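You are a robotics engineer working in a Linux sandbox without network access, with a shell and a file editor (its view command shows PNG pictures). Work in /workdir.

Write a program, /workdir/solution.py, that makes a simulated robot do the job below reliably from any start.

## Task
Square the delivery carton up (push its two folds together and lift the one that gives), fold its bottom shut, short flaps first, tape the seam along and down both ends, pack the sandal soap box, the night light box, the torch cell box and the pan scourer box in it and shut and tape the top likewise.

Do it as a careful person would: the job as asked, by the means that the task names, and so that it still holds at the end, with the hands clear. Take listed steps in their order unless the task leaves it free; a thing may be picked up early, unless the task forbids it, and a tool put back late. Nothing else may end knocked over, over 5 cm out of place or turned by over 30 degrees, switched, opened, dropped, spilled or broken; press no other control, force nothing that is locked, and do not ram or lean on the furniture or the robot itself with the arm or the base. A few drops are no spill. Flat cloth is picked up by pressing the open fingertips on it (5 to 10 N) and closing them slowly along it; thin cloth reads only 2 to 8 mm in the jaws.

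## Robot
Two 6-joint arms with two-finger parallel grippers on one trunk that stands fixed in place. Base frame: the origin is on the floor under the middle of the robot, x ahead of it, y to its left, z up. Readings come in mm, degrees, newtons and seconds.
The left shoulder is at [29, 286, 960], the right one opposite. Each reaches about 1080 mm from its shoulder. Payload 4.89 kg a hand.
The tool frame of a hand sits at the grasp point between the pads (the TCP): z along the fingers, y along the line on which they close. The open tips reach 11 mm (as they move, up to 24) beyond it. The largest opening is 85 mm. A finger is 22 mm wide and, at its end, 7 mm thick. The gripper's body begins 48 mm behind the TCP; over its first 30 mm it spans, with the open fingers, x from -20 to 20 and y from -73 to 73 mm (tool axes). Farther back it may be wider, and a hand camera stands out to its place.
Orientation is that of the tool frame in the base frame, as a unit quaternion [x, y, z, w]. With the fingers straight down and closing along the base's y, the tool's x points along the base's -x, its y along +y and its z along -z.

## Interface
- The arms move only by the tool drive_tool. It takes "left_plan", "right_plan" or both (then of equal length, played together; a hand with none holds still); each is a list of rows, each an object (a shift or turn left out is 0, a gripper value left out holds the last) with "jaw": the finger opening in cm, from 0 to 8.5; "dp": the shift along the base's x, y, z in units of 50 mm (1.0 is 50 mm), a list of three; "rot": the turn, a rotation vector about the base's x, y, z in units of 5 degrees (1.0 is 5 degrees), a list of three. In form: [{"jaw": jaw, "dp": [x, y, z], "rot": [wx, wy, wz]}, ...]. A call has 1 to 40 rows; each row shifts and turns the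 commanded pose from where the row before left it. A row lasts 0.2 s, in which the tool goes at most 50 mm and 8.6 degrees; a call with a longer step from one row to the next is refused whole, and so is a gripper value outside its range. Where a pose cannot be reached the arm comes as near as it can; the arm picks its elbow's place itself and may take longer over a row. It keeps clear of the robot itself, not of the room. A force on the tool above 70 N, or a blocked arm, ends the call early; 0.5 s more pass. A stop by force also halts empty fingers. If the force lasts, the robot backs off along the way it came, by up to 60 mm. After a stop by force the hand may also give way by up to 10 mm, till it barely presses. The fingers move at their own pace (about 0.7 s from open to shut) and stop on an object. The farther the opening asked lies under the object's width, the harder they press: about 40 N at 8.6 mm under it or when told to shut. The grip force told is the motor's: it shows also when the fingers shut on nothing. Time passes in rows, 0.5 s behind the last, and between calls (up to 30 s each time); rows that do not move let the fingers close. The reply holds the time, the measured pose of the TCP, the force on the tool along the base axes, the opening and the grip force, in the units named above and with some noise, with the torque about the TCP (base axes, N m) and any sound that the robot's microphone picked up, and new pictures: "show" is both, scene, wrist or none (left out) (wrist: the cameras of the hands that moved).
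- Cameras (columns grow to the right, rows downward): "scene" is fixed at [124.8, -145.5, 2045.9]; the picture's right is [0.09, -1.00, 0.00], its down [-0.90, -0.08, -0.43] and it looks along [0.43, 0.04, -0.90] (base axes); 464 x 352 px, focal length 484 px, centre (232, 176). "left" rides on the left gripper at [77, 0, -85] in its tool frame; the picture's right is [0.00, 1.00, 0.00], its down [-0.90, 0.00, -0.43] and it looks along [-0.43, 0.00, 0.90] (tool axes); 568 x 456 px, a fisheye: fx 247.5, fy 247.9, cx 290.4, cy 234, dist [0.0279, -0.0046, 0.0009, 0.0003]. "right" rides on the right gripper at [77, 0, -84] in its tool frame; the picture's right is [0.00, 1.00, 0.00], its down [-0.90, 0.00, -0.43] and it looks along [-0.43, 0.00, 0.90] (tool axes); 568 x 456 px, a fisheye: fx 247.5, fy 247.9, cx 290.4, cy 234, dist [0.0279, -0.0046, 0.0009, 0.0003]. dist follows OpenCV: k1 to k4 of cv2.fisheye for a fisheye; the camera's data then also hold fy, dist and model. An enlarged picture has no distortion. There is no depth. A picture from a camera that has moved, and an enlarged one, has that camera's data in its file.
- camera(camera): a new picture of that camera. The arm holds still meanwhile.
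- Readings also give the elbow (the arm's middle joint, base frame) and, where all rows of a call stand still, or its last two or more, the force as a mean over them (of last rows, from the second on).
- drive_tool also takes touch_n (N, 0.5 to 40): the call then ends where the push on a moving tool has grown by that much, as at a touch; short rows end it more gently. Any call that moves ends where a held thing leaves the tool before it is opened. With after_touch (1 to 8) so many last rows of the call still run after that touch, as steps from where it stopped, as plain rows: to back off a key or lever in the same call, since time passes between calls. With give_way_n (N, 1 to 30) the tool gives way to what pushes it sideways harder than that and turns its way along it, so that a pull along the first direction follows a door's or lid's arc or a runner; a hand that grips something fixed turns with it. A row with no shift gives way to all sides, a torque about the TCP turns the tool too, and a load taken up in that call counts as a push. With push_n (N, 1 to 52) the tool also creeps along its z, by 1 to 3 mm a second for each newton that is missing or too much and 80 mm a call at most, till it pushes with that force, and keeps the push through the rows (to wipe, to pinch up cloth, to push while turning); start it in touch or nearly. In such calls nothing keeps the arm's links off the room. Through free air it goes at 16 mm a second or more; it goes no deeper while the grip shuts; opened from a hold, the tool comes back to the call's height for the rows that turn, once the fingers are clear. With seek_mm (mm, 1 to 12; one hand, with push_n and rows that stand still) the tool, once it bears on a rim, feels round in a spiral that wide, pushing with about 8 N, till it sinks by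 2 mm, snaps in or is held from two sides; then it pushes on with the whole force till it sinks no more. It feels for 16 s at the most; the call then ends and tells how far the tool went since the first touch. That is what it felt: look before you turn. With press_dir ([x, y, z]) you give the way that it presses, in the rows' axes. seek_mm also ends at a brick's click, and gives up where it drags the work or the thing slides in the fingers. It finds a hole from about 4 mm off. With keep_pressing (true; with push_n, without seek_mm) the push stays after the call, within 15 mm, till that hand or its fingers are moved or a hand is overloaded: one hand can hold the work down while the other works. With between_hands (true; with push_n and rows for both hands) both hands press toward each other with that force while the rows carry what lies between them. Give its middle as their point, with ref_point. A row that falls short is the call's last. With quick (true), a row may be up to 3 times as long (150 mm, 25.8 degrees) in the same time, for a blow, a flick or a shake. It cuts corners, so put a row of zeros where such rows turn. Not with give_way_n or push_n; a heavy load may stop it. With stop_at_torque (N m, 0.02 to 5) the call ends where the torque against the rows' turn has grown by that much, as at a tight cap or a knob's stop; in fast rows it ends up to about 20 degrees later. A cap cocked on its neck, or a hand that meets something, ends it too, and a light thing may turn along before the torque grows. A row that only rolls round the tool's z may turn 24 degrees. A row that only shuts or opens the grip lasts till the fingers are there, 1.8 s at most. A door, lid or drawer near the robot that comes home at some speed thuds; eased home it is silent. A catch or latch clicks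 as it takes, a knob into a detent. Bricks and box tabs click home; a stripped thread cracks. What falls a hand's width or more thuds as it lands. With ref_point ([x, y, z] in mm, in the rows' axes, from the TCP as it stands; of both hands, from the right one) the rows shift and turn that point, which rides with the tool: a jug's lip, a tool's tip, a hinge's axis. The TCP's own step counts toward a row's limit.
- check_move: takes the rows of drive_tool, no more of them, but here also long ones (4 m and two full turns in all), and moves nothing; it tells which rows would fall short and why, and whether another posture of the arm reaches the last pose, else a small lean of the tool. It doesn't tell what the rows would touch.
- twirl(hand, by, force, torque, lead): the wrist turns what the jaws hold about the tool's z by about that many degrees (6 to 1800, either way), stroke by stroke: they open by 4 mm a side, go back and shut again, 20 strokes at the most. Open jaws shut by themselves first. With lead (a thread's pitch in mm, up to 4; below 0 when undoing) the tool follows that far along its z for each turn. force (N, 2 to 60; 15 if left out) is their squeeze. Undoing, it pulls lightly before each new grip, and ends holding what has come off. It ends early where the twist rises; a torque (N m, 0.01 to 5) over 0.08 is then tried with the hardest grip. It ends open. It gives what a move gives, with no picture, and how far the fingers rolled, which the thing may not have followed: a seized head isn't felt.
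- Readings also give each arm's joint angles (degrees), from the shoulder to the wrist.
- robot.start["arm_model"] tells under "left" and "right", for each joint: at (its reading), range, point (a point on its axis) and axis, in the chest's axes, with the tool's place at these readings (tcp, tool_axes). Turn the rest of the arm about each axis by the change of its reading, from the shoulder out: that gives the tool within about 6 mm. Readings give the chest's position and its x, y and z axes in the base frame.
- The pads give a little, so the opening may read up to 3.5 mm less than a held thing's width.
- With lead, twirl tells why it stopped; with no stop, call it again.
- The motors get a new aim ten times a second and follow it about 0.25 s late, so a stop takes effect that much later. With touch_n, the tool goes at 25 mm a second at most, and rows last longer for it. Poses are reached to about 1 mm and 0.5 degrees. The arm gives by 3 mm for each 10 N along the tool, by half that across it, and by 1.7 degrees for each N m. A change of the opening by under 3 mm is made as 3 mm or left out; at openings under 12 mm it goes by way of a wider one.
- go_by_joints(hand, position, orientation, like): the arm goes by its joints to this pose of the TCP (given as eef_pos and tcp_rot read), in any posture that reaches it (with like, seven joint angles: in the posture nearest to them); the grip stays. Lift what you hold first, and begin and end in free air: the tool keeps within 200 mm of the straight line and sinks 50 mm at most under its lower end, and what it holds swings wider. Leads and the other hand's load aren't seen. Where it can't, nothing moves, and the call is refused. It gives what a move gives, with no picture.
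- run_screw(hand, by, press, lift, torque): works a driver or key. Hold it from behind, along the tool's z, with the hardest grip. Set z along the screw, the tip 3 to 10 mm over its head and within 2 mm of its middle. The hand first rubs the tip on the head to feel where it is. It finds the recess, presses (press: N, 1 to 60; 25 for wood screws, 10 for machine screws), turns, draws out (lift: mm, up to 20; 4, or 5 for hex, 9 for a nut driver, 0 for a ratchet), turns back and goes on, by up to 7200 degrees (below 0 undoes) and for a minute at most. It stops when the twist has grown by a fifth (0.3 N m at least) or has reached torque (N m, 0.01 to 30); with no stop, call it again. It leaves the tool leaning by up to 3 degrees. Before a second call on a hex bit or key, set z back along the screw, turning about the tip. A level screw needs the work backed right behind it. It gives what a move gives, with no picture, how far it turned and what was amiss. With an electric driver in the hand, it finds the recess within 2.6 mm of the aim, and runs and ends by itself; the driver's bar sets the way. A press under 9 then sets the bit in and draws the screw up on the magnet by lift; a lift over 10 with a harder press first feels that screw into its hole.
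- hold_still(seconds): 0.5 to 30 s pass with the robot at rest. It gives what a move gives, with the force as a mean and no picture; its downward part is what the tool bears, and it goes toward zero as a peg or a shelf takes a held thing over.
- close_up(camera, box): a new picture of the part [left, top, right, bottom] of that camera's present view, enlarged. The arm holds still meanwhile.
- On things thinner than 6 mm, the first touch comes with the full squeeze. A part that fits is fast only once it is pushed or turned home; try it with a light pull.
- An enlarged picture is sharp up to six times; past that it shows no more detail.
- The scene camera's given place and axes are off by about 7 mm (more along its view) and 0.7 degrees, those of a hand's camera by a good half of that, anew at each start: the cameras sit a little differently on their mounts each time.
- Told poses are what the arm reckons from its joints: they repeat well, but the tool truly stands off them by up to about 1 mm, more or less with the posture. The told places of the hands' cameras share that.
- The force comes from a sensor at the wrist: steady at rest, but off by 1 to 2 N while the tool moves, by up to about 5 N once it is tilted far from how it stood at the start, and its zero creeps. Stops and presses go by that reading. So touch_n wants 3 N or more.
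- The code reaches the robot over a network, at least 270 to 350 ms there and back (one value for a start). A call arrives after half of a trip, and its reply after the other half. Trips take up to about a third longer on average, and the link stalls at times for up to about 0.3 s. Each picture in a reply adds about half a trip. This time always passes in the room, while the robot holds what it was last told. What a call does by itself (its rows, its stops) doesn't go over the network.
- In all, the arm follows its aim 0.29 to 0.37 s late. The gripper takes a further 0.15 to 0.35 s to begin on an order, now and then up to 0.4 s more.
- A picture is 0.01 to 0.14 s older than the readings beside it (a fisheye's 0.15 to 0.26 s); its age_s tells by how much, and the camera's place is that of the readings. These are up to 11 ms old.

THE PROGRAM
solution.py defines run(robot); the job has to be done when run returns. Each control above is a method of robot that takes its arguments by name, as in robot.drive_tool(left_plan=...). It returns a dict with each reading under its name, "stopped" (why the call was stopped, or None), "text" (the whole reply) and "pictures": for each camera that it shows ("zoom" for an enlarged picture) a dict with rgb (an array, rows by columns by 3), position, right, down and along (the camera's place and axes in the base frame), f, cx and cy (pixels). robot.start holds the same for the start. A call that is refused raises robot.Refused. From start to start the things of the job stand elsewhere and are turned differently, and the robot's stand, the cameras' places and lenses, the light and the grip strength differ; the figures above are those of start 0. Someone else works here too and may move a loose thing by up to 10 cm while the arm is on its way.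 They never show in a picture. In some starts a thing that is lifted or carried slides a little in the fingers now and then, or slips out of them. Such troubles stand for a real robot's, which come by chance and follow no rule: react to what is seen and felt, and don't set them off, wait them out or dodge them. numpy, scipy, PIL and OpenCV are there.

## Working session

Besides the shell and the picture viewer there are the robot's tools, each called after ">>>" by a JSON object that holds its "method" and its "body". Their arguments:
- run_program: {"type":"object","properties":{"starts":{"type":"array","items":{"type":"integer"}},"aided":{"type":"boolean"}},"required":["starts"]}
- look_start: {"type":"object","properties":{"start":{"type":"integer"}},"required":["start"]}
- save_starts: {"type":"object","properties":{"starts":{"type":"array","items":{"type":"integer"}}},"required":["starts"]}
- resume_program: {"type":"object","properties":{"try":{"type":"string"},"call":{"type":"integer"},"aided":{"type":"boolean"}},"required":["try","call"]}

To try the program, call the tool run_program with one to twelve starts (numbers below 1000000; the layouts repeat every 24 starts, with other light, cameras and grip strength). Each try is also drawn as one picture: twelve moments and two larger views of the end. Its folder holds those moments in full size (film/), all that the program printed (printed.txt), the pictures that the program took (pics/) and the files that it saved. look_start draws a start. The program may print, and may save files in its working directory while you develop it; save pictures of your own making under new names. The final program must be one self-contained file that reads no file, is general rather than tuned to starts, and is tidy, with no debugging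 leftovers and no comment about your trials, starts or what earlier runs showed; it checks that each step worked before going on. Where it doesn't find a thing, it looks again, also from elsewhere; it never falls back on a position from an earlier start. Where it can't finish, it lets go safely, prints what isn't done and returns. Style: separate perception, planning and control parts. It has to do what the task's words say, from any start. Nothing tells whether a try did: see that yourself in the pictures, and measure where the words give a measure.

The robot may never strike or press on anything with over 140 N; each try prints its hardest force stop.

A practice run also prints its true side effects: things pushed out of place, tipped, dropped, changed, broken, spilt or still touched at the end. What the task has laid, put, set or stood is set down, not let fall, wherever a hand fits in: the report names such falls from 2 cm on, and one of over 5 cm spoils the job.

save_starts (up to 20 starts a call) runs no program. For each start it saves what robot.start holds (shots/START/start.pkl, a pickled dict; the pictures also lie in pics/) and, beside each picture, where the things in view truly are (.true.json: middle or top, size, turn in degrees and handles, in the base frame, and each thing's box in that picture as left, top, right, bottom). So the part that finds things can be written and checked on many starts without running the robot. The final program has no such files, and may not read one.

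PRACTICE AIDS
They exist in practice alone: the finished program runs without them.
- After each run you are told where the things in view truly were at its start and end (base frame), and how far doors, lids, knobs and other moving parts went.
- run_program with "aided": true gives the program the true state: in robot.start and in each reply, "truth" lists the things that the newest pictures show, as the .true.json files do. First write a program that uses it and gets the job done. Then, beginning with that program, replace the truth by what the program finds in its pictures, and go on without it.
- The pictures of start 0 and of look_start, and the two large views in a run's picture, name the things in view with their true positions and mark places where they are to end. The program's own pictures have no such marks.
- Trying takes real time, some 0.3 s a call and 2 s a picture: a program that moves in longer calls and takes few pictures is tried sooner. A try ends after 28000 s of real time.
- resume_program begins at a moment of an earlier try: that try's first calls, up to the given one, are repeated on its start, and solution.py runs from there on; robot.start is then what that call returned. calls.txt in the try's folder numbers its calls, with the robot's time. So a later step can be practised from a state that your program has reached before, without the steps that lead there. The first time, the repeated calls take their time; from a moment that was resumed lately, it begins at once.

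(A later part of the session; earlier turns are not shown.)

```bash
cd /workdir && ls runs/037_start1 runs/037_start1/pics | head -80; cat runs/037_start1/printed.txt | tail -20; cat runs/037_start1/log.txt | cut -c1-220 | head -150
```

```text
runs/037_start1:
calls.txt
film
film.png
log.txt
pics
printed.txt
solution.py
state.json
texts.txt

runs/037_start1/pics:
176_right.json
176_right.png
179_left.json
179_left.png
180_right.json
180_right.png
192_left.json
192_left.png
193_right.json
193_right.png
195_left.json
195_left.png
196_right.json
196_right.png
208_left.json
208_left.png
209_right.json
209_right.png
211_left.json
211_left.png
212_right.json
212_right.png
219_left.json
219_left.png
220_right.json
220_right.png
222_left.json
222_left.png
224_left.json
224_left.png
230_left.json
230_left.png
237_left.json
237_left.png
242_left.json
242_left.png
243_right.json
243_right.png
245_left.json
245_left.png
248_left.json
248_left.png
253_left.json
253_left.png
260_left.json
260_left.png
261_right.json
261_right.png
263_left.json
263_left.png
265_left.json
265_left.png
270_left.json
270_left.png
277_left.json
277_left.png
278_right.json
278_right.png
280_left.json
280_left.png
282_left.json
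282_left.png
287_left.json
287_left.png
294_left.json
294_left.png
295_right.json
295_right.png
== 7 lay the carton on its side (call 138, t 0)
    place for carton [ 563.8 -190.8  -80. ]
  139 t433 travel:1529 r40 L[418.2 -55.3 981.5] F[ 3.1  1.6 -0.1] w70/0 R[ 482.8 -301.8 1089.8] F[-1.3 -1.   1. ] w70/0 
  140 t438 travel:1529 r22 L[418.1 -55.3 981.5] F[3.5 1.2 0.2] w70/0 R[ 714.1 -269.3  983.6] F[-1.4 -0.5  1.2] w70/0 
  141 cam left
  142 cam right
    locate carton [ 563.6 -165.   -35.8   90.    90.    89.7   89.2] share 0.83 moved 1.2 spread [0.6 0.4 0.2 4.  4.  1.7 1.5] TRUE [ 521. -230.  866.  -36.]
    confirm True [ 563.6 -165.   -35.8] [90.  90.  89.7 89.2]
  143 t442 carry:1733 r7 L[442.  -71.  871.1] F[2.9 1.4 0.6] w70/0 R[ 689.3 -251.3  873.5] F[-0.9  0.1  0.7] w70/0 
  144 t444 carry:1735 r5 L[458.6 -82.  871.3] F[2.6 1.4 0.1] w70/0 R[ 674.  -240.3  873.4] F[-1.1 -0.4  0.6] w70/0 
  145 t446 carry:1736 r7 L[462.1 -84.3 871.4] F[-10.4  15.1   0.6] w72/4 R[ 672.2 -239.9  875.3] F[ 13.1 -13.8   3.5] w72/5 
  146 t455 carry:1740 r40 L[536.9 -62.8 921.7] F[-1.3 17.8  2.2] w72/4 R[ 578.7 -320.7  917.8] F[ -0.6 -17.6  -1.5] w72/5 
  147 t459 carry:1741 r13 L[537.3 -62.8 824.4] F[-0.8 19.1  3.8] w72/4 R[ 578.3 -321.   821.2] F[ -2.  -17.5   2.6] w72/5 
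  148 t460 carry:1742 r6 L[535.3 -56.9 823.3] F[0.7 0.2 0.1] w70/0 R[ 580.2 -327.   821.1] F[-1.8  0.4  0.7] w70/0 stopped in row 3 (right hand): the held thing left the tool; the commanded pose is now the
  149 t462 carry:1742 r4 L[532.2 -41.4 822.4] F[0.8 0.  0.3] w70/0 R[ 583.5 -342.7  819.9] F[-2.2  0.1  1.1] w70/0 
  150 t464 carry:1743 r5 L[526.9 -11.7 931.8] F[ 0.6  0.2 -0.2] w70/0 R[ 588.  -372.1  930.6] F[-1.6 -0.2  1.4] w70/0 
  151 t469 travel:1529 r19 L[ 445.1 -139.9 1019. ] F[ 0.4  0.3 -0.6] w85/0 R[ 543.5 -239.7 1063. ] F[-0.9 -0.2  0.5] w85/0 
  152 cam left
  153 cam right
    locate carton [ 564.4 -190.5  -80. ] share 0.74 moved 0.7 spread [0.4 0.3 0.2] TRUE [ 564. -194.  742.  -81.]
== 8 set the carton on its bottom (call 153, t 469)
    place for carton [ 564.4 -190.5  -50. ]
  154 t479 travel:1529 r28 L[538.   -9.5 933.3] F[4.6 2.2 0. ] w70/0 R[ 597.7 -371.7  929.4] F[-3.1 -0.7  0.5] w70/0 
  155 cam left
  156 cam right
    locate carton [ 564.5 -191.5  -81.2] share 0.81 moved 3.0 spread [0.4 0.5 0.3] TRUE [ 564. -194.  742.  -81.]
    confirm True [ 564.7 -191.1  -80.6] []
  157 t483 carry:1733 r7 L[545.1 -39.6 823.7] F[4.6 1.8 0.6] w70/0 R[ 591.2 -343.3  819.5] F[-2.3 -0.2  0.8] w70/0 
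  158 t485 carry:1735 r5 L[548.3 -58.5 823.4] F[4.4 2.2 0.6] w70/0 R[ 588.4 -324.2  819.4] F[-2.6 -1.   1.5] w70/0 
  159 t488 carry:1736 r7 L[549.1 -61.9 823.9] F[-0.6 17.9  1.6] w71/3 R[ 589.5 -321.8  819.7] F[  1.9 -16.6   0.5] w72/6 
  160 t496 carry:1740 r40 L[480.9 -90.9 920.2] F[-10.5  11.2  -0.8] w72/4 R[ 644.2 -297.   918.7] F[  7.8 -12.2   1.5] w72/4 
  161 t498 carry:1740 r3 L[476.1 -95.6 920.3] F[-11.3  10.7  -1.4] w72/4 R[ 648.7 -294.   918.3] F[  7.2 -11.3   2.4] w72/4 
  162 t502 carry:1741 r16 L[476.1 -95.5 798.9] F[-11.2   9.5   4.2] w72/4 R[ 649.4 -293.6  795.7] F[  8.3 -10.2   2.4] w72/4 
  163 t504 carry:1742 r6 L[471.2 -88.1 798.2] F[-1.1 -0.6  0.8] w70/0 R[ 652.7 -297.7  793.8] F[-2.9 -0.1  1.6] w70/0 stopped in row 3 (left hand): the held thing left the tool; the commanded pose is now the 
  164 t506 carry:1742 r4 L[462.2 -76.6 797. ] F[-0.8 -0.6  0.6] w70/0 R[ 662.8 -309.8  793.2] F[-3.2  0.5  1.1] w70/0 
  165 t508 carry:1743 r5 L[443.  -53.6 907.1] F[-0.6 -0.6  0.3] w70/0 R[ 682.  -332.7  903.1] F[-3.7 -0.1  1.3] w70/0 
  166 t512 travel:1529 r14 L[ 509.5 -135.6 1073.1] F[ 0.7  0.2 -1. ] w85/0 R[ 519.8 -344.4 1028.4] F[-1.4 -0.5  1.1] w85/0 
  167 cam left
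  168 cam right
    locate carton [ 563.7 -190.6  -50.2    1.8    1.2    1.3    1.6] share 0.77 moved 1.0 spread [0.4 0.5 0.2 0.8 0.7 0.5 0.6] TRUE [ 624. -144.  792.  -50.]
== 9 open the top (call 168, t 512)
  169 t519 travel:1529 r26 L[ 493.9 -188.3 1018.3] F[ 0.6  0.6 -0.4] w0/25 R[ 633.5 -192.6 1018.2] F[-1.3 -1.1  0.8] w0/24 
  170 cam left
  171 cam right
    locate carton [ 563.6 -190.   -50.2    3.     0.9    1.5    0.6] share 0.80 moved 0.7 spread [0.4 0.5 0.2 1.  1.1 0.5 0.5] TRUE [ 624. -144.  792.  -50.]
    confirm True [ 563.6 -190.2  -50.2] [2.5 1.  1.5 0.9]
  172 t526 splay_flaps:1775 r8 L[ 519.8 -225.1  922.9] F[ 0.4  0.2 -0.1] w0/25 R[ 607.2 -155.7  923. ] F[-1.4  0.3  1.3] w0/25 
  173 t529 splay_flaps:1775 r12 L[ 479.6 -259.8  914.1] F[4.5 4.4 1.5] w0/24 R[ 649.1 -121.4  913.3] F[-6.5 -4.4  2. ] w0/25 
  174 t534 splay_flaps:1777 r0 L[ 479.6 -259.9  914. ] F[4.8 4.2 1.1] w0/25 R[ 649.1 -121.3  913.3] F[-6.1 -3.4  1.5] w0/24 
  175 t537 splay_flaps:1778 r9 L[ 481.8 -198.3 1018.1] F[ 0.7 -0.1 -1.1] w0/25 R[ 645.9 -183.  1018.3] F[-1.3  0.4 -0.1] w0/25 
  176 t540 travel:1529 r9 L[ 508.2 -136.1 1071.7] F[ 0.5  0.3 -0.3] w85/0 R[ 410.4 -235.6 1027.5] F[-1.   0.5  1.3] w85/0 
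  177 cam left
  178 cam right
    locate carton [ 568.8 -185.   -50.5    1.     1.2  -24.4  -18.1] share 0.77 moved 7.8 spread [0.4 0.5 0.2 0.8 0.7 0.6 0.9] TRUE [ 630. -140.  792.  -50.]
== 10 pack the torch cell box (call 178, t 540)
  179 t547 travel:1529 r26 L[ 493.9  168.6 1003.6] F[ 0.6 -0.1 -0.5] w85/0 R[ 430.3 -559.6 1180.4] F[-0.2  0.2 -0.1] w85/0 
  180 cam left
    locate torch cell box [546.  114.6 110.9] share 0.71 moved 2.9 spread [0.9 1.6 1.4] TRUE [547. 112. 758. 110.]
  181 t551 travel:1529 r10 L[547.6 110.9 852.6] F[-0.4  0.5 -0.1] w70/0 R[ 430.1 -560.9 1180.1] F[ 0.5  0.5 -0.1] w85/0 
  182 cam left
    locate torch cell box [548.1 112.2 110.1] share 0.98 moved 3.5 spread [0.5 0.7 0.9] TRUE [547. 112. 758. 110.]
    confirm True [547.3 112.7 110.3] []
  183 t556 pack:1926 r8 L[547.8 109.4 778. ] F[-0.1 -0.1 -0.1] w70/0 
  184 t559 pack:1928 r3 L[547.9 109.4 778.3] F[ 0.3  0.4 -0.3] w52/18 
  185 t561 pack:1933 r8 L[548.2 109.2 877.8] F[-0.1  0.1 -3.4] w52/18 
  186 t568 travel:1529 r30 L[ 595.9 -212.7  978.1] F[ 1.   0.9 -3. ] w52/18 R[ 430.  -559.1 1180.1] F[ 0.2 -0.4  0.3] w85/0 
  187 cam left
    locate carton [ 567.5 -185.2  -50.2    1.3   -0.7  -23.5  -21.4] share 0.81 moved 1.7 spread [0.7 0.9 0.2 1.1 0.9 0.7 2.6] TRUE [ 630. -140.  792.  -50.]
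    confirm True [ 568.6 -185.4  -50.4] [  0.7   0.6 -24.2 -18.6]
  188 t576 pack:1938 r13 L[ 596.3 -212.3  831.2] F[ 1.2  0.5 -3. ] w52/18 
  189 t580 pack:1940 r17 L[ 596.1 -212.3  781.8] F[ 0.8  0.6 -2.6] w52/18 
  190 t582 release:1518 r3 L[ 596.1 -212.4  781.6] F[ 0.7  0.6 -0.6] w59/0 
  191 t586 pack:1943 r11 L[ 595.9 -212.   978.2] F[ 1.1  0.2 -0.8] w59/0 
  192 t587 travel:1529 r4 L[ 558.7 -166.9  987.6] F[ 0.7  0.4 -0.8] w20/0 R[ 429.9 -561.  1180.2] F[-0.6 -0.2  0.3] w85/0 
  193 cam left
    locate carton [ 568.2 -186.7  -50.6    0.5    0.5  -23.3  -19.8] share 0.91 moved 1.8 spread [0.7 0.7 0.2 0.9 0.9 0.8 1.9] TRUE [ 630. -140.  792.  -50.]
    confirm True [ 568.7 -185.8  -50.5] [  0.5   0.5 -24.1 -18.7]
  194 t597 pack:1946 r18 L[ 558.6 -166.9  780.1] F[0.6 0.1 0. ] w20/0 
  195 t601 pack:1948 r14 L[ 592.4 -207.4  781.1] F[-0.1  1.3  0. ] w20/0 
  196 t604 pack:1949 r11 L[ 580.  -192.   986.5] F[ 0.9  0.6 -1. ] w20/0 
  197 t608 travel:1529 r10 L[ 557.1  -65.2 1053.9] F[ 0.3  0.  -0.4] w85/0 R[ 513.6 -239.8 1072.5] F[-2.1 -0.3  0.8] w85/0 
  198 cam left
  199 cam right
    locate carton [ 569.  -184.9  -50.8    2.5    0.6  -25.   -17. ] share 0.77 moved 1.4 spread [0.4 0.4 0.2 0.7 0.6 0.6 0.8] TRUE [ 630. -140.  792.  -50.]
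== 11 pack the night light box (call 199, t 608)
  200 t612 travel:1529 r12 L[580.  283.7 962.9] F[ 0.9 -0.1 -0.6] w85/0 R[ 430.2 -560.2 1179.7] F[-0.3  0.2  0.3] w85/0 
  201 cam left
    locate night light box [624.4 129.2 106.7] share 0.83 moved 1.6 spread [0.8 1.1 1. ] TRUE [624. 129. 762. 106.]
  202 t619 travel:1529 r26 L[625.3 125.6 862.3] F[0.  0.5 0.2] w60/0 R[ 429.9 -560.4 1179.7] F[-0.6 -0.3  1. ] w85/0 
  203 cam left
    locate night light box [624.6 129.4 106.6] share 0.76 moved 0.4 spread [0.7 1.  1. ] TRUE [624. 129. 762. 106.]
    confirm True [624.5 129.3 106.6] []
  204 t624 pack:1926 r9 L[625.5 125.6 788.3] F[-0.1  0.2  0.2] w60/0 
  205 t626 pack:1928 r3 L[625.5 125.6 788.1] F[-0.1  0.4 -0.1] w41/12 
  206 t628 pack:1933 r8 L[624.8 125.9 888.1] F[-0.2  0.4 -1.5] w41/12 
  207 t635 travel:1529 r30 L[ 587.1 -201.7  987.8] F[ 0.7  0.6 -1.6] w41/12 R[ 430.  -560.3 1179.7] F[-0.4  0.   0.5] w85/0 
  208 cam left
    locate carton [ 567.6 -187.1  -50.6    0.2    0.1  -22.7  -22.4] share 0.86 moved 2.9 spread [0.7 0.8 0.2 1.  0.9 0.8 2.6] TRUE [ 630. -140.  792.  -50.]
    confirm True [ 568.8 -185.3  -50.7] [  1.5   0.3 -24.6 -17.6]
  209 t643 pack:1938 r13 L[ 587.7 -202.2  841. ] F[ 1.   0.3 -1.2] w41/12 
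  210 t648 pack:1940 r17 L[ 587.  -201.9  792.3] F[0.3 1.3 0. ] w41/12 stopped in row 17 (left hand): the force on the tool changed by as much as was asked; the 
  211 t650 release:1518 r3 L[ 587.  -201.8  792.4] F[ 0.5  0.6 -0.1] w48/0 
  212 t653 pack:1943 r11 L[ 587.7 -202.   987.2] F[ 0.8  0.9 -0.7] w48/0 
  213 t656 travel:1529 r10 L[ 558.   -66.2 1055. ] F[ 0.   0.5 -0.5] w85/0 R[ 513.2 -240.4 1072.9] F[-1.5 -0.6  1.1] w85/0 
  214 cam left
  215 cam right
    locate carton [ 568.7 -184.6  -50.6    2.2    0.4  -24.7  -17.3] share 0.78 moved 0.8 spread [0.4 0.4 0.2 0.8 0.6 0.6 0.8] TRUE [ 630. -140.  792.  -50.]
== 12 pack the sandal soap box (call 215, t 656)
  216 t661 travel:1529 r14 L[551.8 306.9 916.5] F[0.8 0.5 0.1] w85/0 R[ 430.1 -559.9 1179.3] F[-0.3  0.1  0.2] w85/0 
  217 cam left
    locate sandal soap box [699.4 161.1 118.1] share 0.71 moved 7.1 spread [1.2 1.2 1.8] TRUE [696. 161. 760. 111.]
  218 t664 travel:1529 r8 L[697.8 163.2 856.7] F[ 0.2  0.6 -0.3] w70/0 R[ 430.4 -560.2 1180.1] F[-0.7  1.   0.6] w85/0 
  219 cam left
    locate sandal soap box [698.8 164.5 112.3] share 0.60 moved 5.7 spread [0.8 0.8 1.6] TRUE [696. 161. 760. 111.]
    confirm True [698.1 164.2 117.3] []
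  220 t669 pack:1926 r8 L[696.7 167.8 781.8] F[-0.1  0.3  0.1] w70/0 
  221 t672 pack:1928 r3 L[696.5 167.7 782.1] F[0.4 0.8 0. ] w54/18 
  222 t674 pack:1933 r8 L[696.6 167.8 881.8] F[ 0.4  0.5 -2.2] w54/18 
  223 t679 travel:1529 r19 L[ 549.1 -154.5  981.2] F[ 1.1  0.7 -1.6] w54/18 R[ 429.9 -559.9 1180.1] F[-0.2  0.2  0.4] w85/0 
  224 cam left
    locate carton [ 567.4 -185.8  -50.3    0.9   -0.5  -23.1  -20.4] share 0.88 moved 2.3 spread [0.8 0.7 0.2 0.9 1.  0.8 1.5] TRUE [ 630. -140.  792.  -50.]
    confirm True [ 568.7 -185.1  -50.6] [  1.3   0.4 -24.4 -17.9]
  225 t687 pack:1938 r13 L[ 548.6 -156.3  835.5] F[ 0.6  0.6 -1.5] w54/18 
  226 t691 pack:1940 r17 L[ 549.  -156.2  794.4] F[0.5 2.3 1.6] w54/18 stopped in row 17 (left hand): the force on the tool changed by as much as was asked; the 
  227 t693 release:1518 r3 L[ 549.  -156.4  794. ] F[ 0.4  0.7 -0.3] w58/0 
  228 t696 pack:1943 r11 L[ 548.8 -155.6  980.5] F[ 1.   0.7 -0.9] w58/0 
  229 t699 travel:1529 r10 L[ 557.6  -66.1 1053.8] F[ 0.6  0.3 -0.7] w85/0 R[ 513.8 -240.4 1071.8] F[-2.3  0.5  0.9] w85/0 
  230 cam left
  231 cam right
    locate carton [ 568.6 -184.9  -50.6    2.4    0.5  -24.5  -17.4] share 0.77 moved 0.3 spread [0.4 0.4 0.2 0.8 0.6 0.6 0.8] TRUE [ 630. -140.  792.  -50.]
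== 13 pack the pan scourer box (call 231, t 699)
  232 t704 travel:1529 r12 L[430.7 234.4 963.8] F[ 0.6  0.2 -0.1] w85/0 R[ 429.3 -560.2 1180.6] F[-0.9  0.5 -0.1] w85/0 
  233 cam left
    locate pan scourer box [476.   79.8 105.8] share 0.86 moved 1.6 spread [0.8 1.  1.2] TRUE [476.  80. 763. 105.]
  234 t711 travel:1529 r26 L[476.6  77.6 863.6] F[ 0.   0.7 -0.2] w68/0 R[ 429.5 -560.  1180.7] F[-0.5 -1.3 -0.3] w85/0 
  235 cam left
    locate pan scourer box [477.8  79.7 104.9] share 1.00 moved 2.1 spread [0.6 0.6 1.2] TRUE [476.  80. 763. 105.]
    confirm True [476.9  79.6 105.5] []
  236 t716 pack:1926 r9 L[478.1  75.6 788.9] F[-0.3  0.3  0. ] w68/0 
  237 t719 pack:1928 r3 L[478.   75.8 789. ] F[0.1 0.7 1.5] w49/11 
  238 t721 pack:1933 r8 L[477.7  76.  887.7] F[-0.3  0.4 -1.1] w49/12 
  239 t726 travel:1529 r18 L[ 565.7 -186.9  987.5] F[-0.9  0.  -0.4] w49/11 R[ 429.7 -560.1 1180.6] F[-0.4  0.   0.7] w85/0 
  240 cam left
    locate carton [ 569.6 -186.2  -50.7    0.7   -0.2  -26.1  -18.9] share 0.82 moved 2.0 spread [0.7 0.7 0.2 0.9 0.9 3.1 0.8] TRUE [ 630. -140.  792.  -50.]
    confirm True [ 568.8 -185.3  -50.6] [  1.7   0.1 -24.5 -18.3]
  241 t732 pack:1938 r10 L[ 565.8 -187.6  877.9] F[-0.6  0.1 -0.5] w49/12 
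  242 t736 pack:1940 r17 L[ 565.9 -187.8  827.9] F[-0.7  0.2 -0.1] w49/11 
  243 t738 release:1518 r3 L[ 565.9 -188.   828.3] F[-0.5  0.   0. ] w56/0 
  244 t741 pack:1943 r9 L[ 565.3 -188.   988.8] F[-0.5  0.  -0.6] w56/0 
  245 t744 travel:1529 r10 L[ 448.2 -175.4 1055.2] F[ 0.7  0.4 -0.2] w85/0 R[ 523.9 -338.8 1027.8] F[-2.1 -0.5  1.5] w85/0 
```

View /workdir/runs/037_start1/film.png

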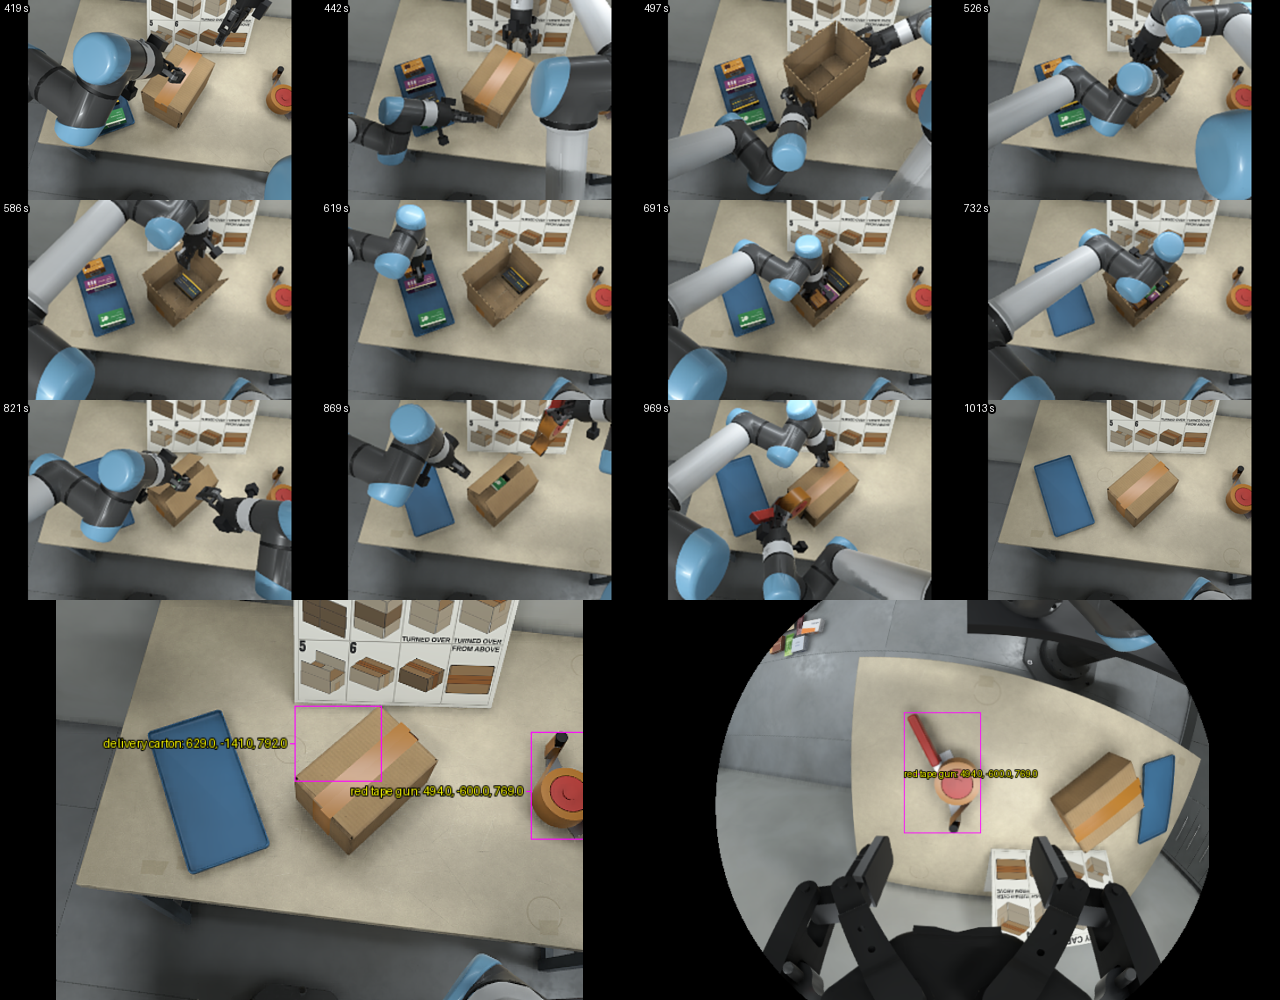

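```bash
cd /workdir; cat runs/037_start1/log.txt | cut -c1-200 | tail -n +151; cat runs/037_start1/printed.txt | tail
```

```text
  246 cam left
  247 cam right
    locate carton [ 568.6 -185.3  -50.5    2.6    0.5  -24.5  -18.3] share 0.77 moved 0.4 spread [0.4 0.4 0.2 0.7 0.7 0.6 0.8] TRUE [ 630. -140.  792.  -50.]
== 14 fold the top shut (call 247, t 744)
  248 t752 travel:1529 r26 L[ 465.   -58.9 1005.1] F[ 0.2  0.1 -0.1] w0/24 R[ 672.7 -312.1 1004.7] F[-1.1  0.1  0.8] w0/25 
  249 cam left
  250 cam right
    locate carton [ 569.2 -186.3  -49.8    3.3    0.5  -23.7  -18.5] share 0.65 moved 2.1 spread [0.6 0.7 0.3 3.1 4.  1.2 1.1] TRUE [ 630. -140.  792.  -50.]
    confirm True [ 568.7 -185.2  -50.4] [  2.9   0.5 -24.6 -18.2]
  251 t758 shut_flaps:1788 r7 L[478.9 -76.5 916.2] F[ 0.1  0.8 -0.1] w0/24 R[ 658.5 -293.4  916.5] F[-1.5  0.   0.9] w0/25 
  252 t764 shut_flaps:1788 r24 L[ 527.8 -136.1  855.8] F[-1.1  0.4  4.1] w0/21 R[ 610.2 -234.7  854.7] F[-0.4  0.2  5.4] w0/21 
  253 t767 shut_flaps:1790 r11 L[ 517.3 -123.9  826.1] F[ 1.2 -1.8  2.6] w0/21 R[ 619.5 -245.9  825.7] F[-6.3  3.5  8.4] w0/21 
  254 t780 shut_flaps:1791 r0 L[ 517.3 -123.7  825.9] F[ 1.2 -1.5  2.2] w0/21 R[ 619.6 -245.9  825.6] F[-6.   3.5  8.8] w0/21 
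  255 t784 shut_flaps:1792 r15 L[ 506.3 -108.6 1004.9] F[ 0.1  0.3 -1. ] w0/24 R[ 632. -261. 1005.] F[-1.2 -0.5  0.4] w0/25 
  256 t787 travel:1529 r9 L[ 554.3 -170.8 1073.1] F[-0.1  0.4 -0.6] w85/0 R[ 415.  -229.8 1017.3] F[-1.2  0.   0.8] w85/0 
  257 cam left
  258 cam right
    locate carton [ 568.7 -185.   -50.4   90.    90.   -24.3  -18.4] share 0.77 moved 0.2 spread [0.4 0.4 0.2 4.  4.  0.6 0.8] TRUE [ 630. -140.  792.  -50.]
  259 t791 travel:1529 r8 L[ 631.1  -73.  1006.2] F[ 0.6  0.4 -0.4] w0/24 R[ 506.6 -296.8 1006.7] F[-2.  -0.7  0.7] w0/25 
  260 cam left
  261 cam right
    locate carton [ 568.1 -187.   -50.6   90.    90.   -21.8  -19.6] share 0.72 moved 2.5 spread [0.5 0.5 0.2 4.  4.  0.7 0.6] TRUE [ 630. -140.  792.  -50.]
    confirm True [ 568.8 -185.9  -50.5] [ 90.   90.  -23.3 -18.8]
  262 t798 shut_flaps:1796 r8 L[ 666.1 -104.6  905.7] F[0.4 0.4 0.1] w0/24 R[ 471.5 -267.4  905.3] F[-1.4 -0.4  1.6] w0/26 
  263 t802 shut_flaps:1796 r15 L[ 610.1 -143.8  919.9] F[7.4 1.7 1.4] w0/24 R[ 527.2 -227.3  918. ] F[-8.3 -2.3  2.6] w0/25 
  264 t806 shut_flaps:1799 r12 L[ 580.9 -162.2  870.5] F[2.8 1.  5.2] w0/21 R[ 557.2 -210.2  870.4] F[-5.3 -1.8 11.2] w0/20 
  265 t815 shut_flaps:1800 r0 L[ 580.8 -162.2  870.4] F[2.9 1.  5.1] w0/21 R[ 557.2 -210.2  870.4] F[-5.5 -1.8 11.3] w0/21 
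  266 t818 shut_flaps:1801 r12 L[ 595.4  -97.2 1000. ] F[ 0.6  0.2 -1.1] w0/24 R[ 541.6 -274.6  999.8] F[-2.5 -0.1  1. ] w0/25 
  267 t821 travel:1529 r8 L[ 514.  -131.1 1057.8] F[ 0.6  0.6 -0.3] w85/0 R[ 415.  -230.7 1013.4] F[-1.7 -0.5  0.5] w85/0 
  268 cam left
  269 cam right
    locate carton [ 567.7 -185.3  -49.7   90.    90.    54.    52.8] share 0.84 moved 2.5 spread [0.3 0.4 0.2 4.  4.  1.3 1. ] TRUE [ 629. -140.  792.  -50.]
== 15 tape the top (call 269, t 821)
  270 t832 travel:1529 r40 L[ 485.1  278.8 1164.3] F[-0.1  0.3 -0.9] w85/0 R[ 458.8 -585.7  882.3] F[-1.3  0.2  0.3] w50/0 
  271 t834 travel:1529 r10 L[ 429.8  330.  1180. ] F[ 0.6  0.3 -0.6] w85/0 R[ 425.6 -651.8  857.1] F[-1.2  0.   0.9] w50/0 
  272 cam right
    locate tape gun [ 414.  -655.4   25.1] share 0.61 moved 4.0 spread [0.7 0.5 0.3] TRUE [ 415. -657.  769.   25.]
    confirm True [ 414.  -655.4   25.1] []
  273 t840 pick_gun:1809 r9 R[ 450.1 -637.9  772.6] F[-0.9 -0.7  0.7] w50/0 
  274 t842 pick_gun:1811 r3 R[ 450.  -638.1  772.7] F[-0.8 -1.4  1. ] w22/31 
  275 t846 pick_gun:1817 r10 R[ 449.8 -638.   881.9] F[-1.6 -0.4 -3.2] w22/31 
  276 cam right
    gun in hand (array([ 1.3, -0.3, -1.9]), array([ 0.1, -0.9, -0.2]))
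      handle seen [ 412.4 -655.4  881.8] true [414.0, -654.0, 878.0]
  277 t856 travel:1529 r40 L[ 430.   329.8 1180. ] F[ 0.1  0.2 -0.5] w85/0 R[ 569.  -209.6 1101.2] F[-0.3  0.1 -4. ] w22/31 
  278 t859 travel:1529 r10 L[ 430.   329.9 1180. ] F[ 0.4  0.5 -0.5] w85/0 R[ 423.3  -17.9 1092.7] F[-1.4 -0.1 -3.4] w22/30 
  279 t860 lay_tape:1884 r0 L[ 430.1  329.9 1180. ] F[ 0.6  0.4 -0.4] w85/0 R[ 423.4  -18.  1092.7] F[-1.2  0.  -3.2] w22/31 
  280 t869 travel:1529 r40 L[ 552.8  -15.4 1027.3] F[ 0.2  0.5 -0.7] w85/0 R[ 691.8 -331.8 1090.3] F[-1.8 -0.2 -3.4] w22/31 
  281 t872 travel:1529 r7 L[ 516.7 -124.8  969.6] F[ 1.   0.9 -0.8] w85/0 R[ 686.2 -330.  1059. ] F[-1.8 -1.5 -3.1] w22/31 
  282 cam left
  283 cam right
    locate carton [ 569.  -187.6  -49.9   90.    90.    53.8   52.3] share 0.80 moved 2.9 spread [0.3 0.4 0.2 4.  4.  1.3 0.9] TRUE [ 629. -140.  792.  -50.]
    confirm True [ 568.7 -186.8  -49.9] [90.  90.  54.  52.6]
  284 cam right
    gun in hand (array([ 0.1, -0.1, -0.9]), array([ 0. , -1. , -0.1]))
      handle seen [ 683.9 -328.1 1100.3] true [688.0, -326.0, 1098.0]
  285 t878 lay_tape:1890 r14 L[ 518.9 -126.5  864.3] F[ 1.1 -1.5  8.7] w87/4 
  286 t879 lay_tape:1891 r4 L[ 518.8 -126.8  860.7] F[ 2.  -1.4 10.3] w88/4 
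  287 t881 lay_tape:1891 r4 L[ 519.2 -126.8  858.2] F[ 1.3 -1.3 11.4] w88/5 
  288 t883 lay_tape:1891 r4 L[ 518.9 -126.9  856. ] F[ 0.2 -0.9 13.7] w88/5 
  289 t884 lay_tape:1891 r3 L[ 518.7 -127.1  855.6] F[-0.4 -0.5 19. ] w88/6 
  290 t887 lay_tape:1892 r9 R[ 680.8 -323.4  988.2] F[-1.8  0.  -3.1] w22/32 
  291 t891 new:2034 r11 R[ 655.6 -293.4  989.6] F[ 2.2 -4.7 -3.8] w22/31 heard: rip 
      roller at [113.7   0.   53.4] lean 4 want 7.5 felt 6.2 offset [0. 0. 0.]
  292 t892 new:2034 r4 R[ 655.4 -292.5  989.7] F[ 2.4 -4.8 -3.9] w22/31 
      roller at [113.7   0.   53.4] lean 4 want 7.5 felt 6.4 offset [-1.6  0.   0. ]
  293 t896 new:2034 r13 R[ 637.6 -271.7 1029.1] F[ 3.1 -5.6 -2.8] w22/31 heard: snap, rip, rip 
      roller at [113.7   0.   93.4] lean 12 want 7.5 felt 7.4 offset [-1.6  0.   0. ]
  294 t901 new:2034 r19 R[ 615.5 -245.3 1054.3] F[-0.2 -0.9  7.7] w22/31 heard: rip, rip 
      roller at [ 90.    0.  105.4] lean 14 want 9.0 felt 10.8 offset [-1.6  0.   0. ]
  295 t903 new:2034 r4 R[ 615.5 -245.3 1054.3] F[-0.5 -0.7  7.8] w22/31 
      roller at [ 90.    0.  105.4] lean 14 want 9.0 felt 10.9 offset [-1.6  0.   0.7]
  296 t904 new:2034 r4 R[ 615.5 -245.3 1054.4] F[-0.1 -0.8  5.8] w22/31 
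      roller at [ 90.    0.  105.4] lean 14 want 9.0 felt 8.9 offset [-1.6  0.   1.4]
  297 t907 new:2034 r10 R[ 600.8 -228.1 1054.7] F[-0.9 -1.7  9.9] w22/30 heard: rip 
      roller at [ 35.    0.  105.4] lean 5 want 11.0 felt 13.0 offset [-1.6  0.   1.4]
  298 t909 new:2034 r4 R[ 600.8 -228.2 1054.7] F[-0.6 -1.3  8.7] w22/30 
      roller at [ 35.    0.  105.4] lean 5 want 11.0 felt 11.8 offset [-1.6  0.   2.1]
  299 t911 lay_tape:1897 r10 L[ 518.1 -125.7  884.7] F[ 0.7  0.3 -0.9] w85/0 stopped in row 4 (left hand): the held thing left the tool; the commanded pose is now the 
  300 t914 lay_tape:1897 r7 L[485.6 -88.6 969.5] F[ 0.5  0.3 -1. ] w85/0 
  301 t920 travel:1529 r26 L[ 429.6  329.7 1180.2] F[ 0.1 -0.2 -0.4] w85/0 R[ 601.3 -228.1 1054.7] F[-1.5  0.5 -3.4] w22/30 
  302 t926 new:2034 r28 R[ 510.2 -120.6 1047. ] F[-0.2 -1.   4.2] w22/31 heard: rip, rip, rip 
      roller at [-35.    0.  105.4] lean 25 want 11.0 felt 7.3 offset [-1.6  0.   2.1]
  303 t928 new:2034 r4 R[ 510.2 -120.7 1047. ] F[-1.1 -0.5  7.3] w22/31 
      roller at [-35.    0.  105.4] lean 25 want 11.0 felt 10.4 offset [-1.6  0.   0.6]
  304 t936 new:2034 r32 R[421.1 -15.5 999.2] F[ 0.1 -0.1  3.8] w22/31 heard: rip, rip, rip 
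      roller at [-90.    0.  105.4] lean 52 want 10.0 felt 7.0 offset [-1.6  0.   0.6]
  305 t938 new:2034 r4 R[420.7 -15.3 997.5] F[-0.3  0.9  5.8] w22/31 
      roller at [-90.    0.  105.4] lean 52 want 10.0 felt 9.0 offset [-1.6  0.  -1.6]
  306 t944 travel:1529 r26 L[ 653.1 -200.1  941.1] F[ 1.7  0.6 -0.4] w20/0 R[420.9 -15.3 997.4] F[-0.7  0.4  4.5] w22/31 
  307 t947 lay_tape:1906 r10 L[ 652.9 -200.3  872. ] F[ 1.9  0.6 -0.4] w20/0 
  308 t948 lay_tape:1907 r4 L[ 653.1 -200.8  870.7] F[0.6 1.3 6.5] w20/0 
  309 t950 lay_tape:1907 r4 L[ 653.3 -200.8  870.4] F[-0.7  2.3 15.3] w21/1 
  310 t953 lay_tape:1907 r4 L[ 653.4 -200.7  870.3] F[-1.5  2.6 20.9] w21/2 
  311 t954 lay_tape:1907 r3 L[ 653.4 -200.7  870.3] F[-2.   3.  22.5] w21/2 
  312 t961 new:2034 r28 R[405.5   3.5 983.6] F[-5.8  6.4 -2.7] w22/31 heard: rip, rip 
      roller at [-113.7    0.    91.4] lean 52 want 8.5 felt 7.9 offset [-1.6  0.  -1.6]
  313 t964 new:2034 r8 R[405.6   3.5 967.5] F[-5.7  5.9 -2.9] w22/31 heard: rip 
      roller at [-113.7    0.    75.4] lean 52 want 8.5 felt 7.4 offset [-1.6  0.  -1.6]
  314 t966 new:2034 r10 R[405.1   3.1 945.4] F[-5.6  5.8 -2.5] w22/32 heard: rip, snap, rip 
      roller at [-113.7    0.    53.4] lean 52 want 8.5 felt 7.3 offset [-1.6  0.  -1.6]
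  315 t970 new:2034 r10 R[422.8 -18.2 964.5] F[-7.6  7.6 -0.5] w22/31 heard: snap 
      roller at [-113.7    0.    53.4] lean 42 want 8.5 felt 9.9 offset [-1.6  0.  -1.6]
  316 t972 lay_tape:1914 r7 R[410.1  -1.5 963.7] F[-0.5 -0.5 -3.6] w22/31 
  317 t975 lay_tape:1915 r12 R[ 415.7   -7.8 1085.7] F[-1.1  0.2 -3.8] w22/31 
  318 t978 lay_tape:1916 r7 L[ 653.6 -200.4  951.5] F[ 1.4  0.5 -1. ] w20/0 
  319 t987 travel:1529 r40 L[ 430.4  329.5 1180. ] F[ 0.   0.3 -0.3] w20/0 R[ 468.  -637.2  944.9] F[-1.4  0.2 -3.2] w22/31 
  320 t990 travel:1529 r10 L[ 430.3  329.5 1180. ] F[ 0.4  0.  -0.4] w20/0 R[ 451.4 -638.3  879.8] F[-1.6 -0.3 -3.2] w22/31 
  321 cam right
    gun in hand (array([-0.1, -0.2, -1.1]), array([ 0.1, -0.8, -0.2]))
      handle seen [ 414.1 -655.8  881.5] true [416.0, -655.0, 876.0]
  322 t993 put_gun:1837 r8 R[ 451.5 -638.1  792.9] F[-1.8  0.2 -2.8] w22/31 
  323 t996 put_gun:1838 r12 R[ 451.5 -638.5  771.8] F[-2.  -0.1 -2.4] w22/31 stopped in row 11 (right hand): the force on the tool changed by as much as was asked; the
  324 t998 release:1518 r3 R[ 451.6 -638.5  771.8] F[-2.4  0.1  1.4] w50/0 
  325 t1001 put_gun:1841 r7 R[ 429.  -648.6  862.1] F[-1.4  0.   1.1] w50/0 
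  326 t1006 travel:1529 r19 L[ 552.9 -168.4 1078.7] F[ 0.5  0.4 -0.8] w85/0 R[ 604.5 -347.9 1023.1] F[-2.7 -1.   0.8] w85/0 
  327 cam left
  328 cam right
    locate carton [ 568.2 -187.2  -49.8   90.    90.    90.    90. ] share 0.79 moved 0.7 spread [0.3 0.4 0.3 4.  4.  8.  8. ] TRUE [ 629. -141.  792.  -49.]
== 16 put the tape gun back (call 328, t 1006)
== 17 clear the hands (call 328, t 1006)
  329 t1013 travel:1529 r26 L[ 429.9  330.1 1180.4] F[ 0.5  0.1 -0.4] w85/0 R[ 430.2 -560.2 1179.7] F[-0.8 -0.1  0.5] w85/0 
```

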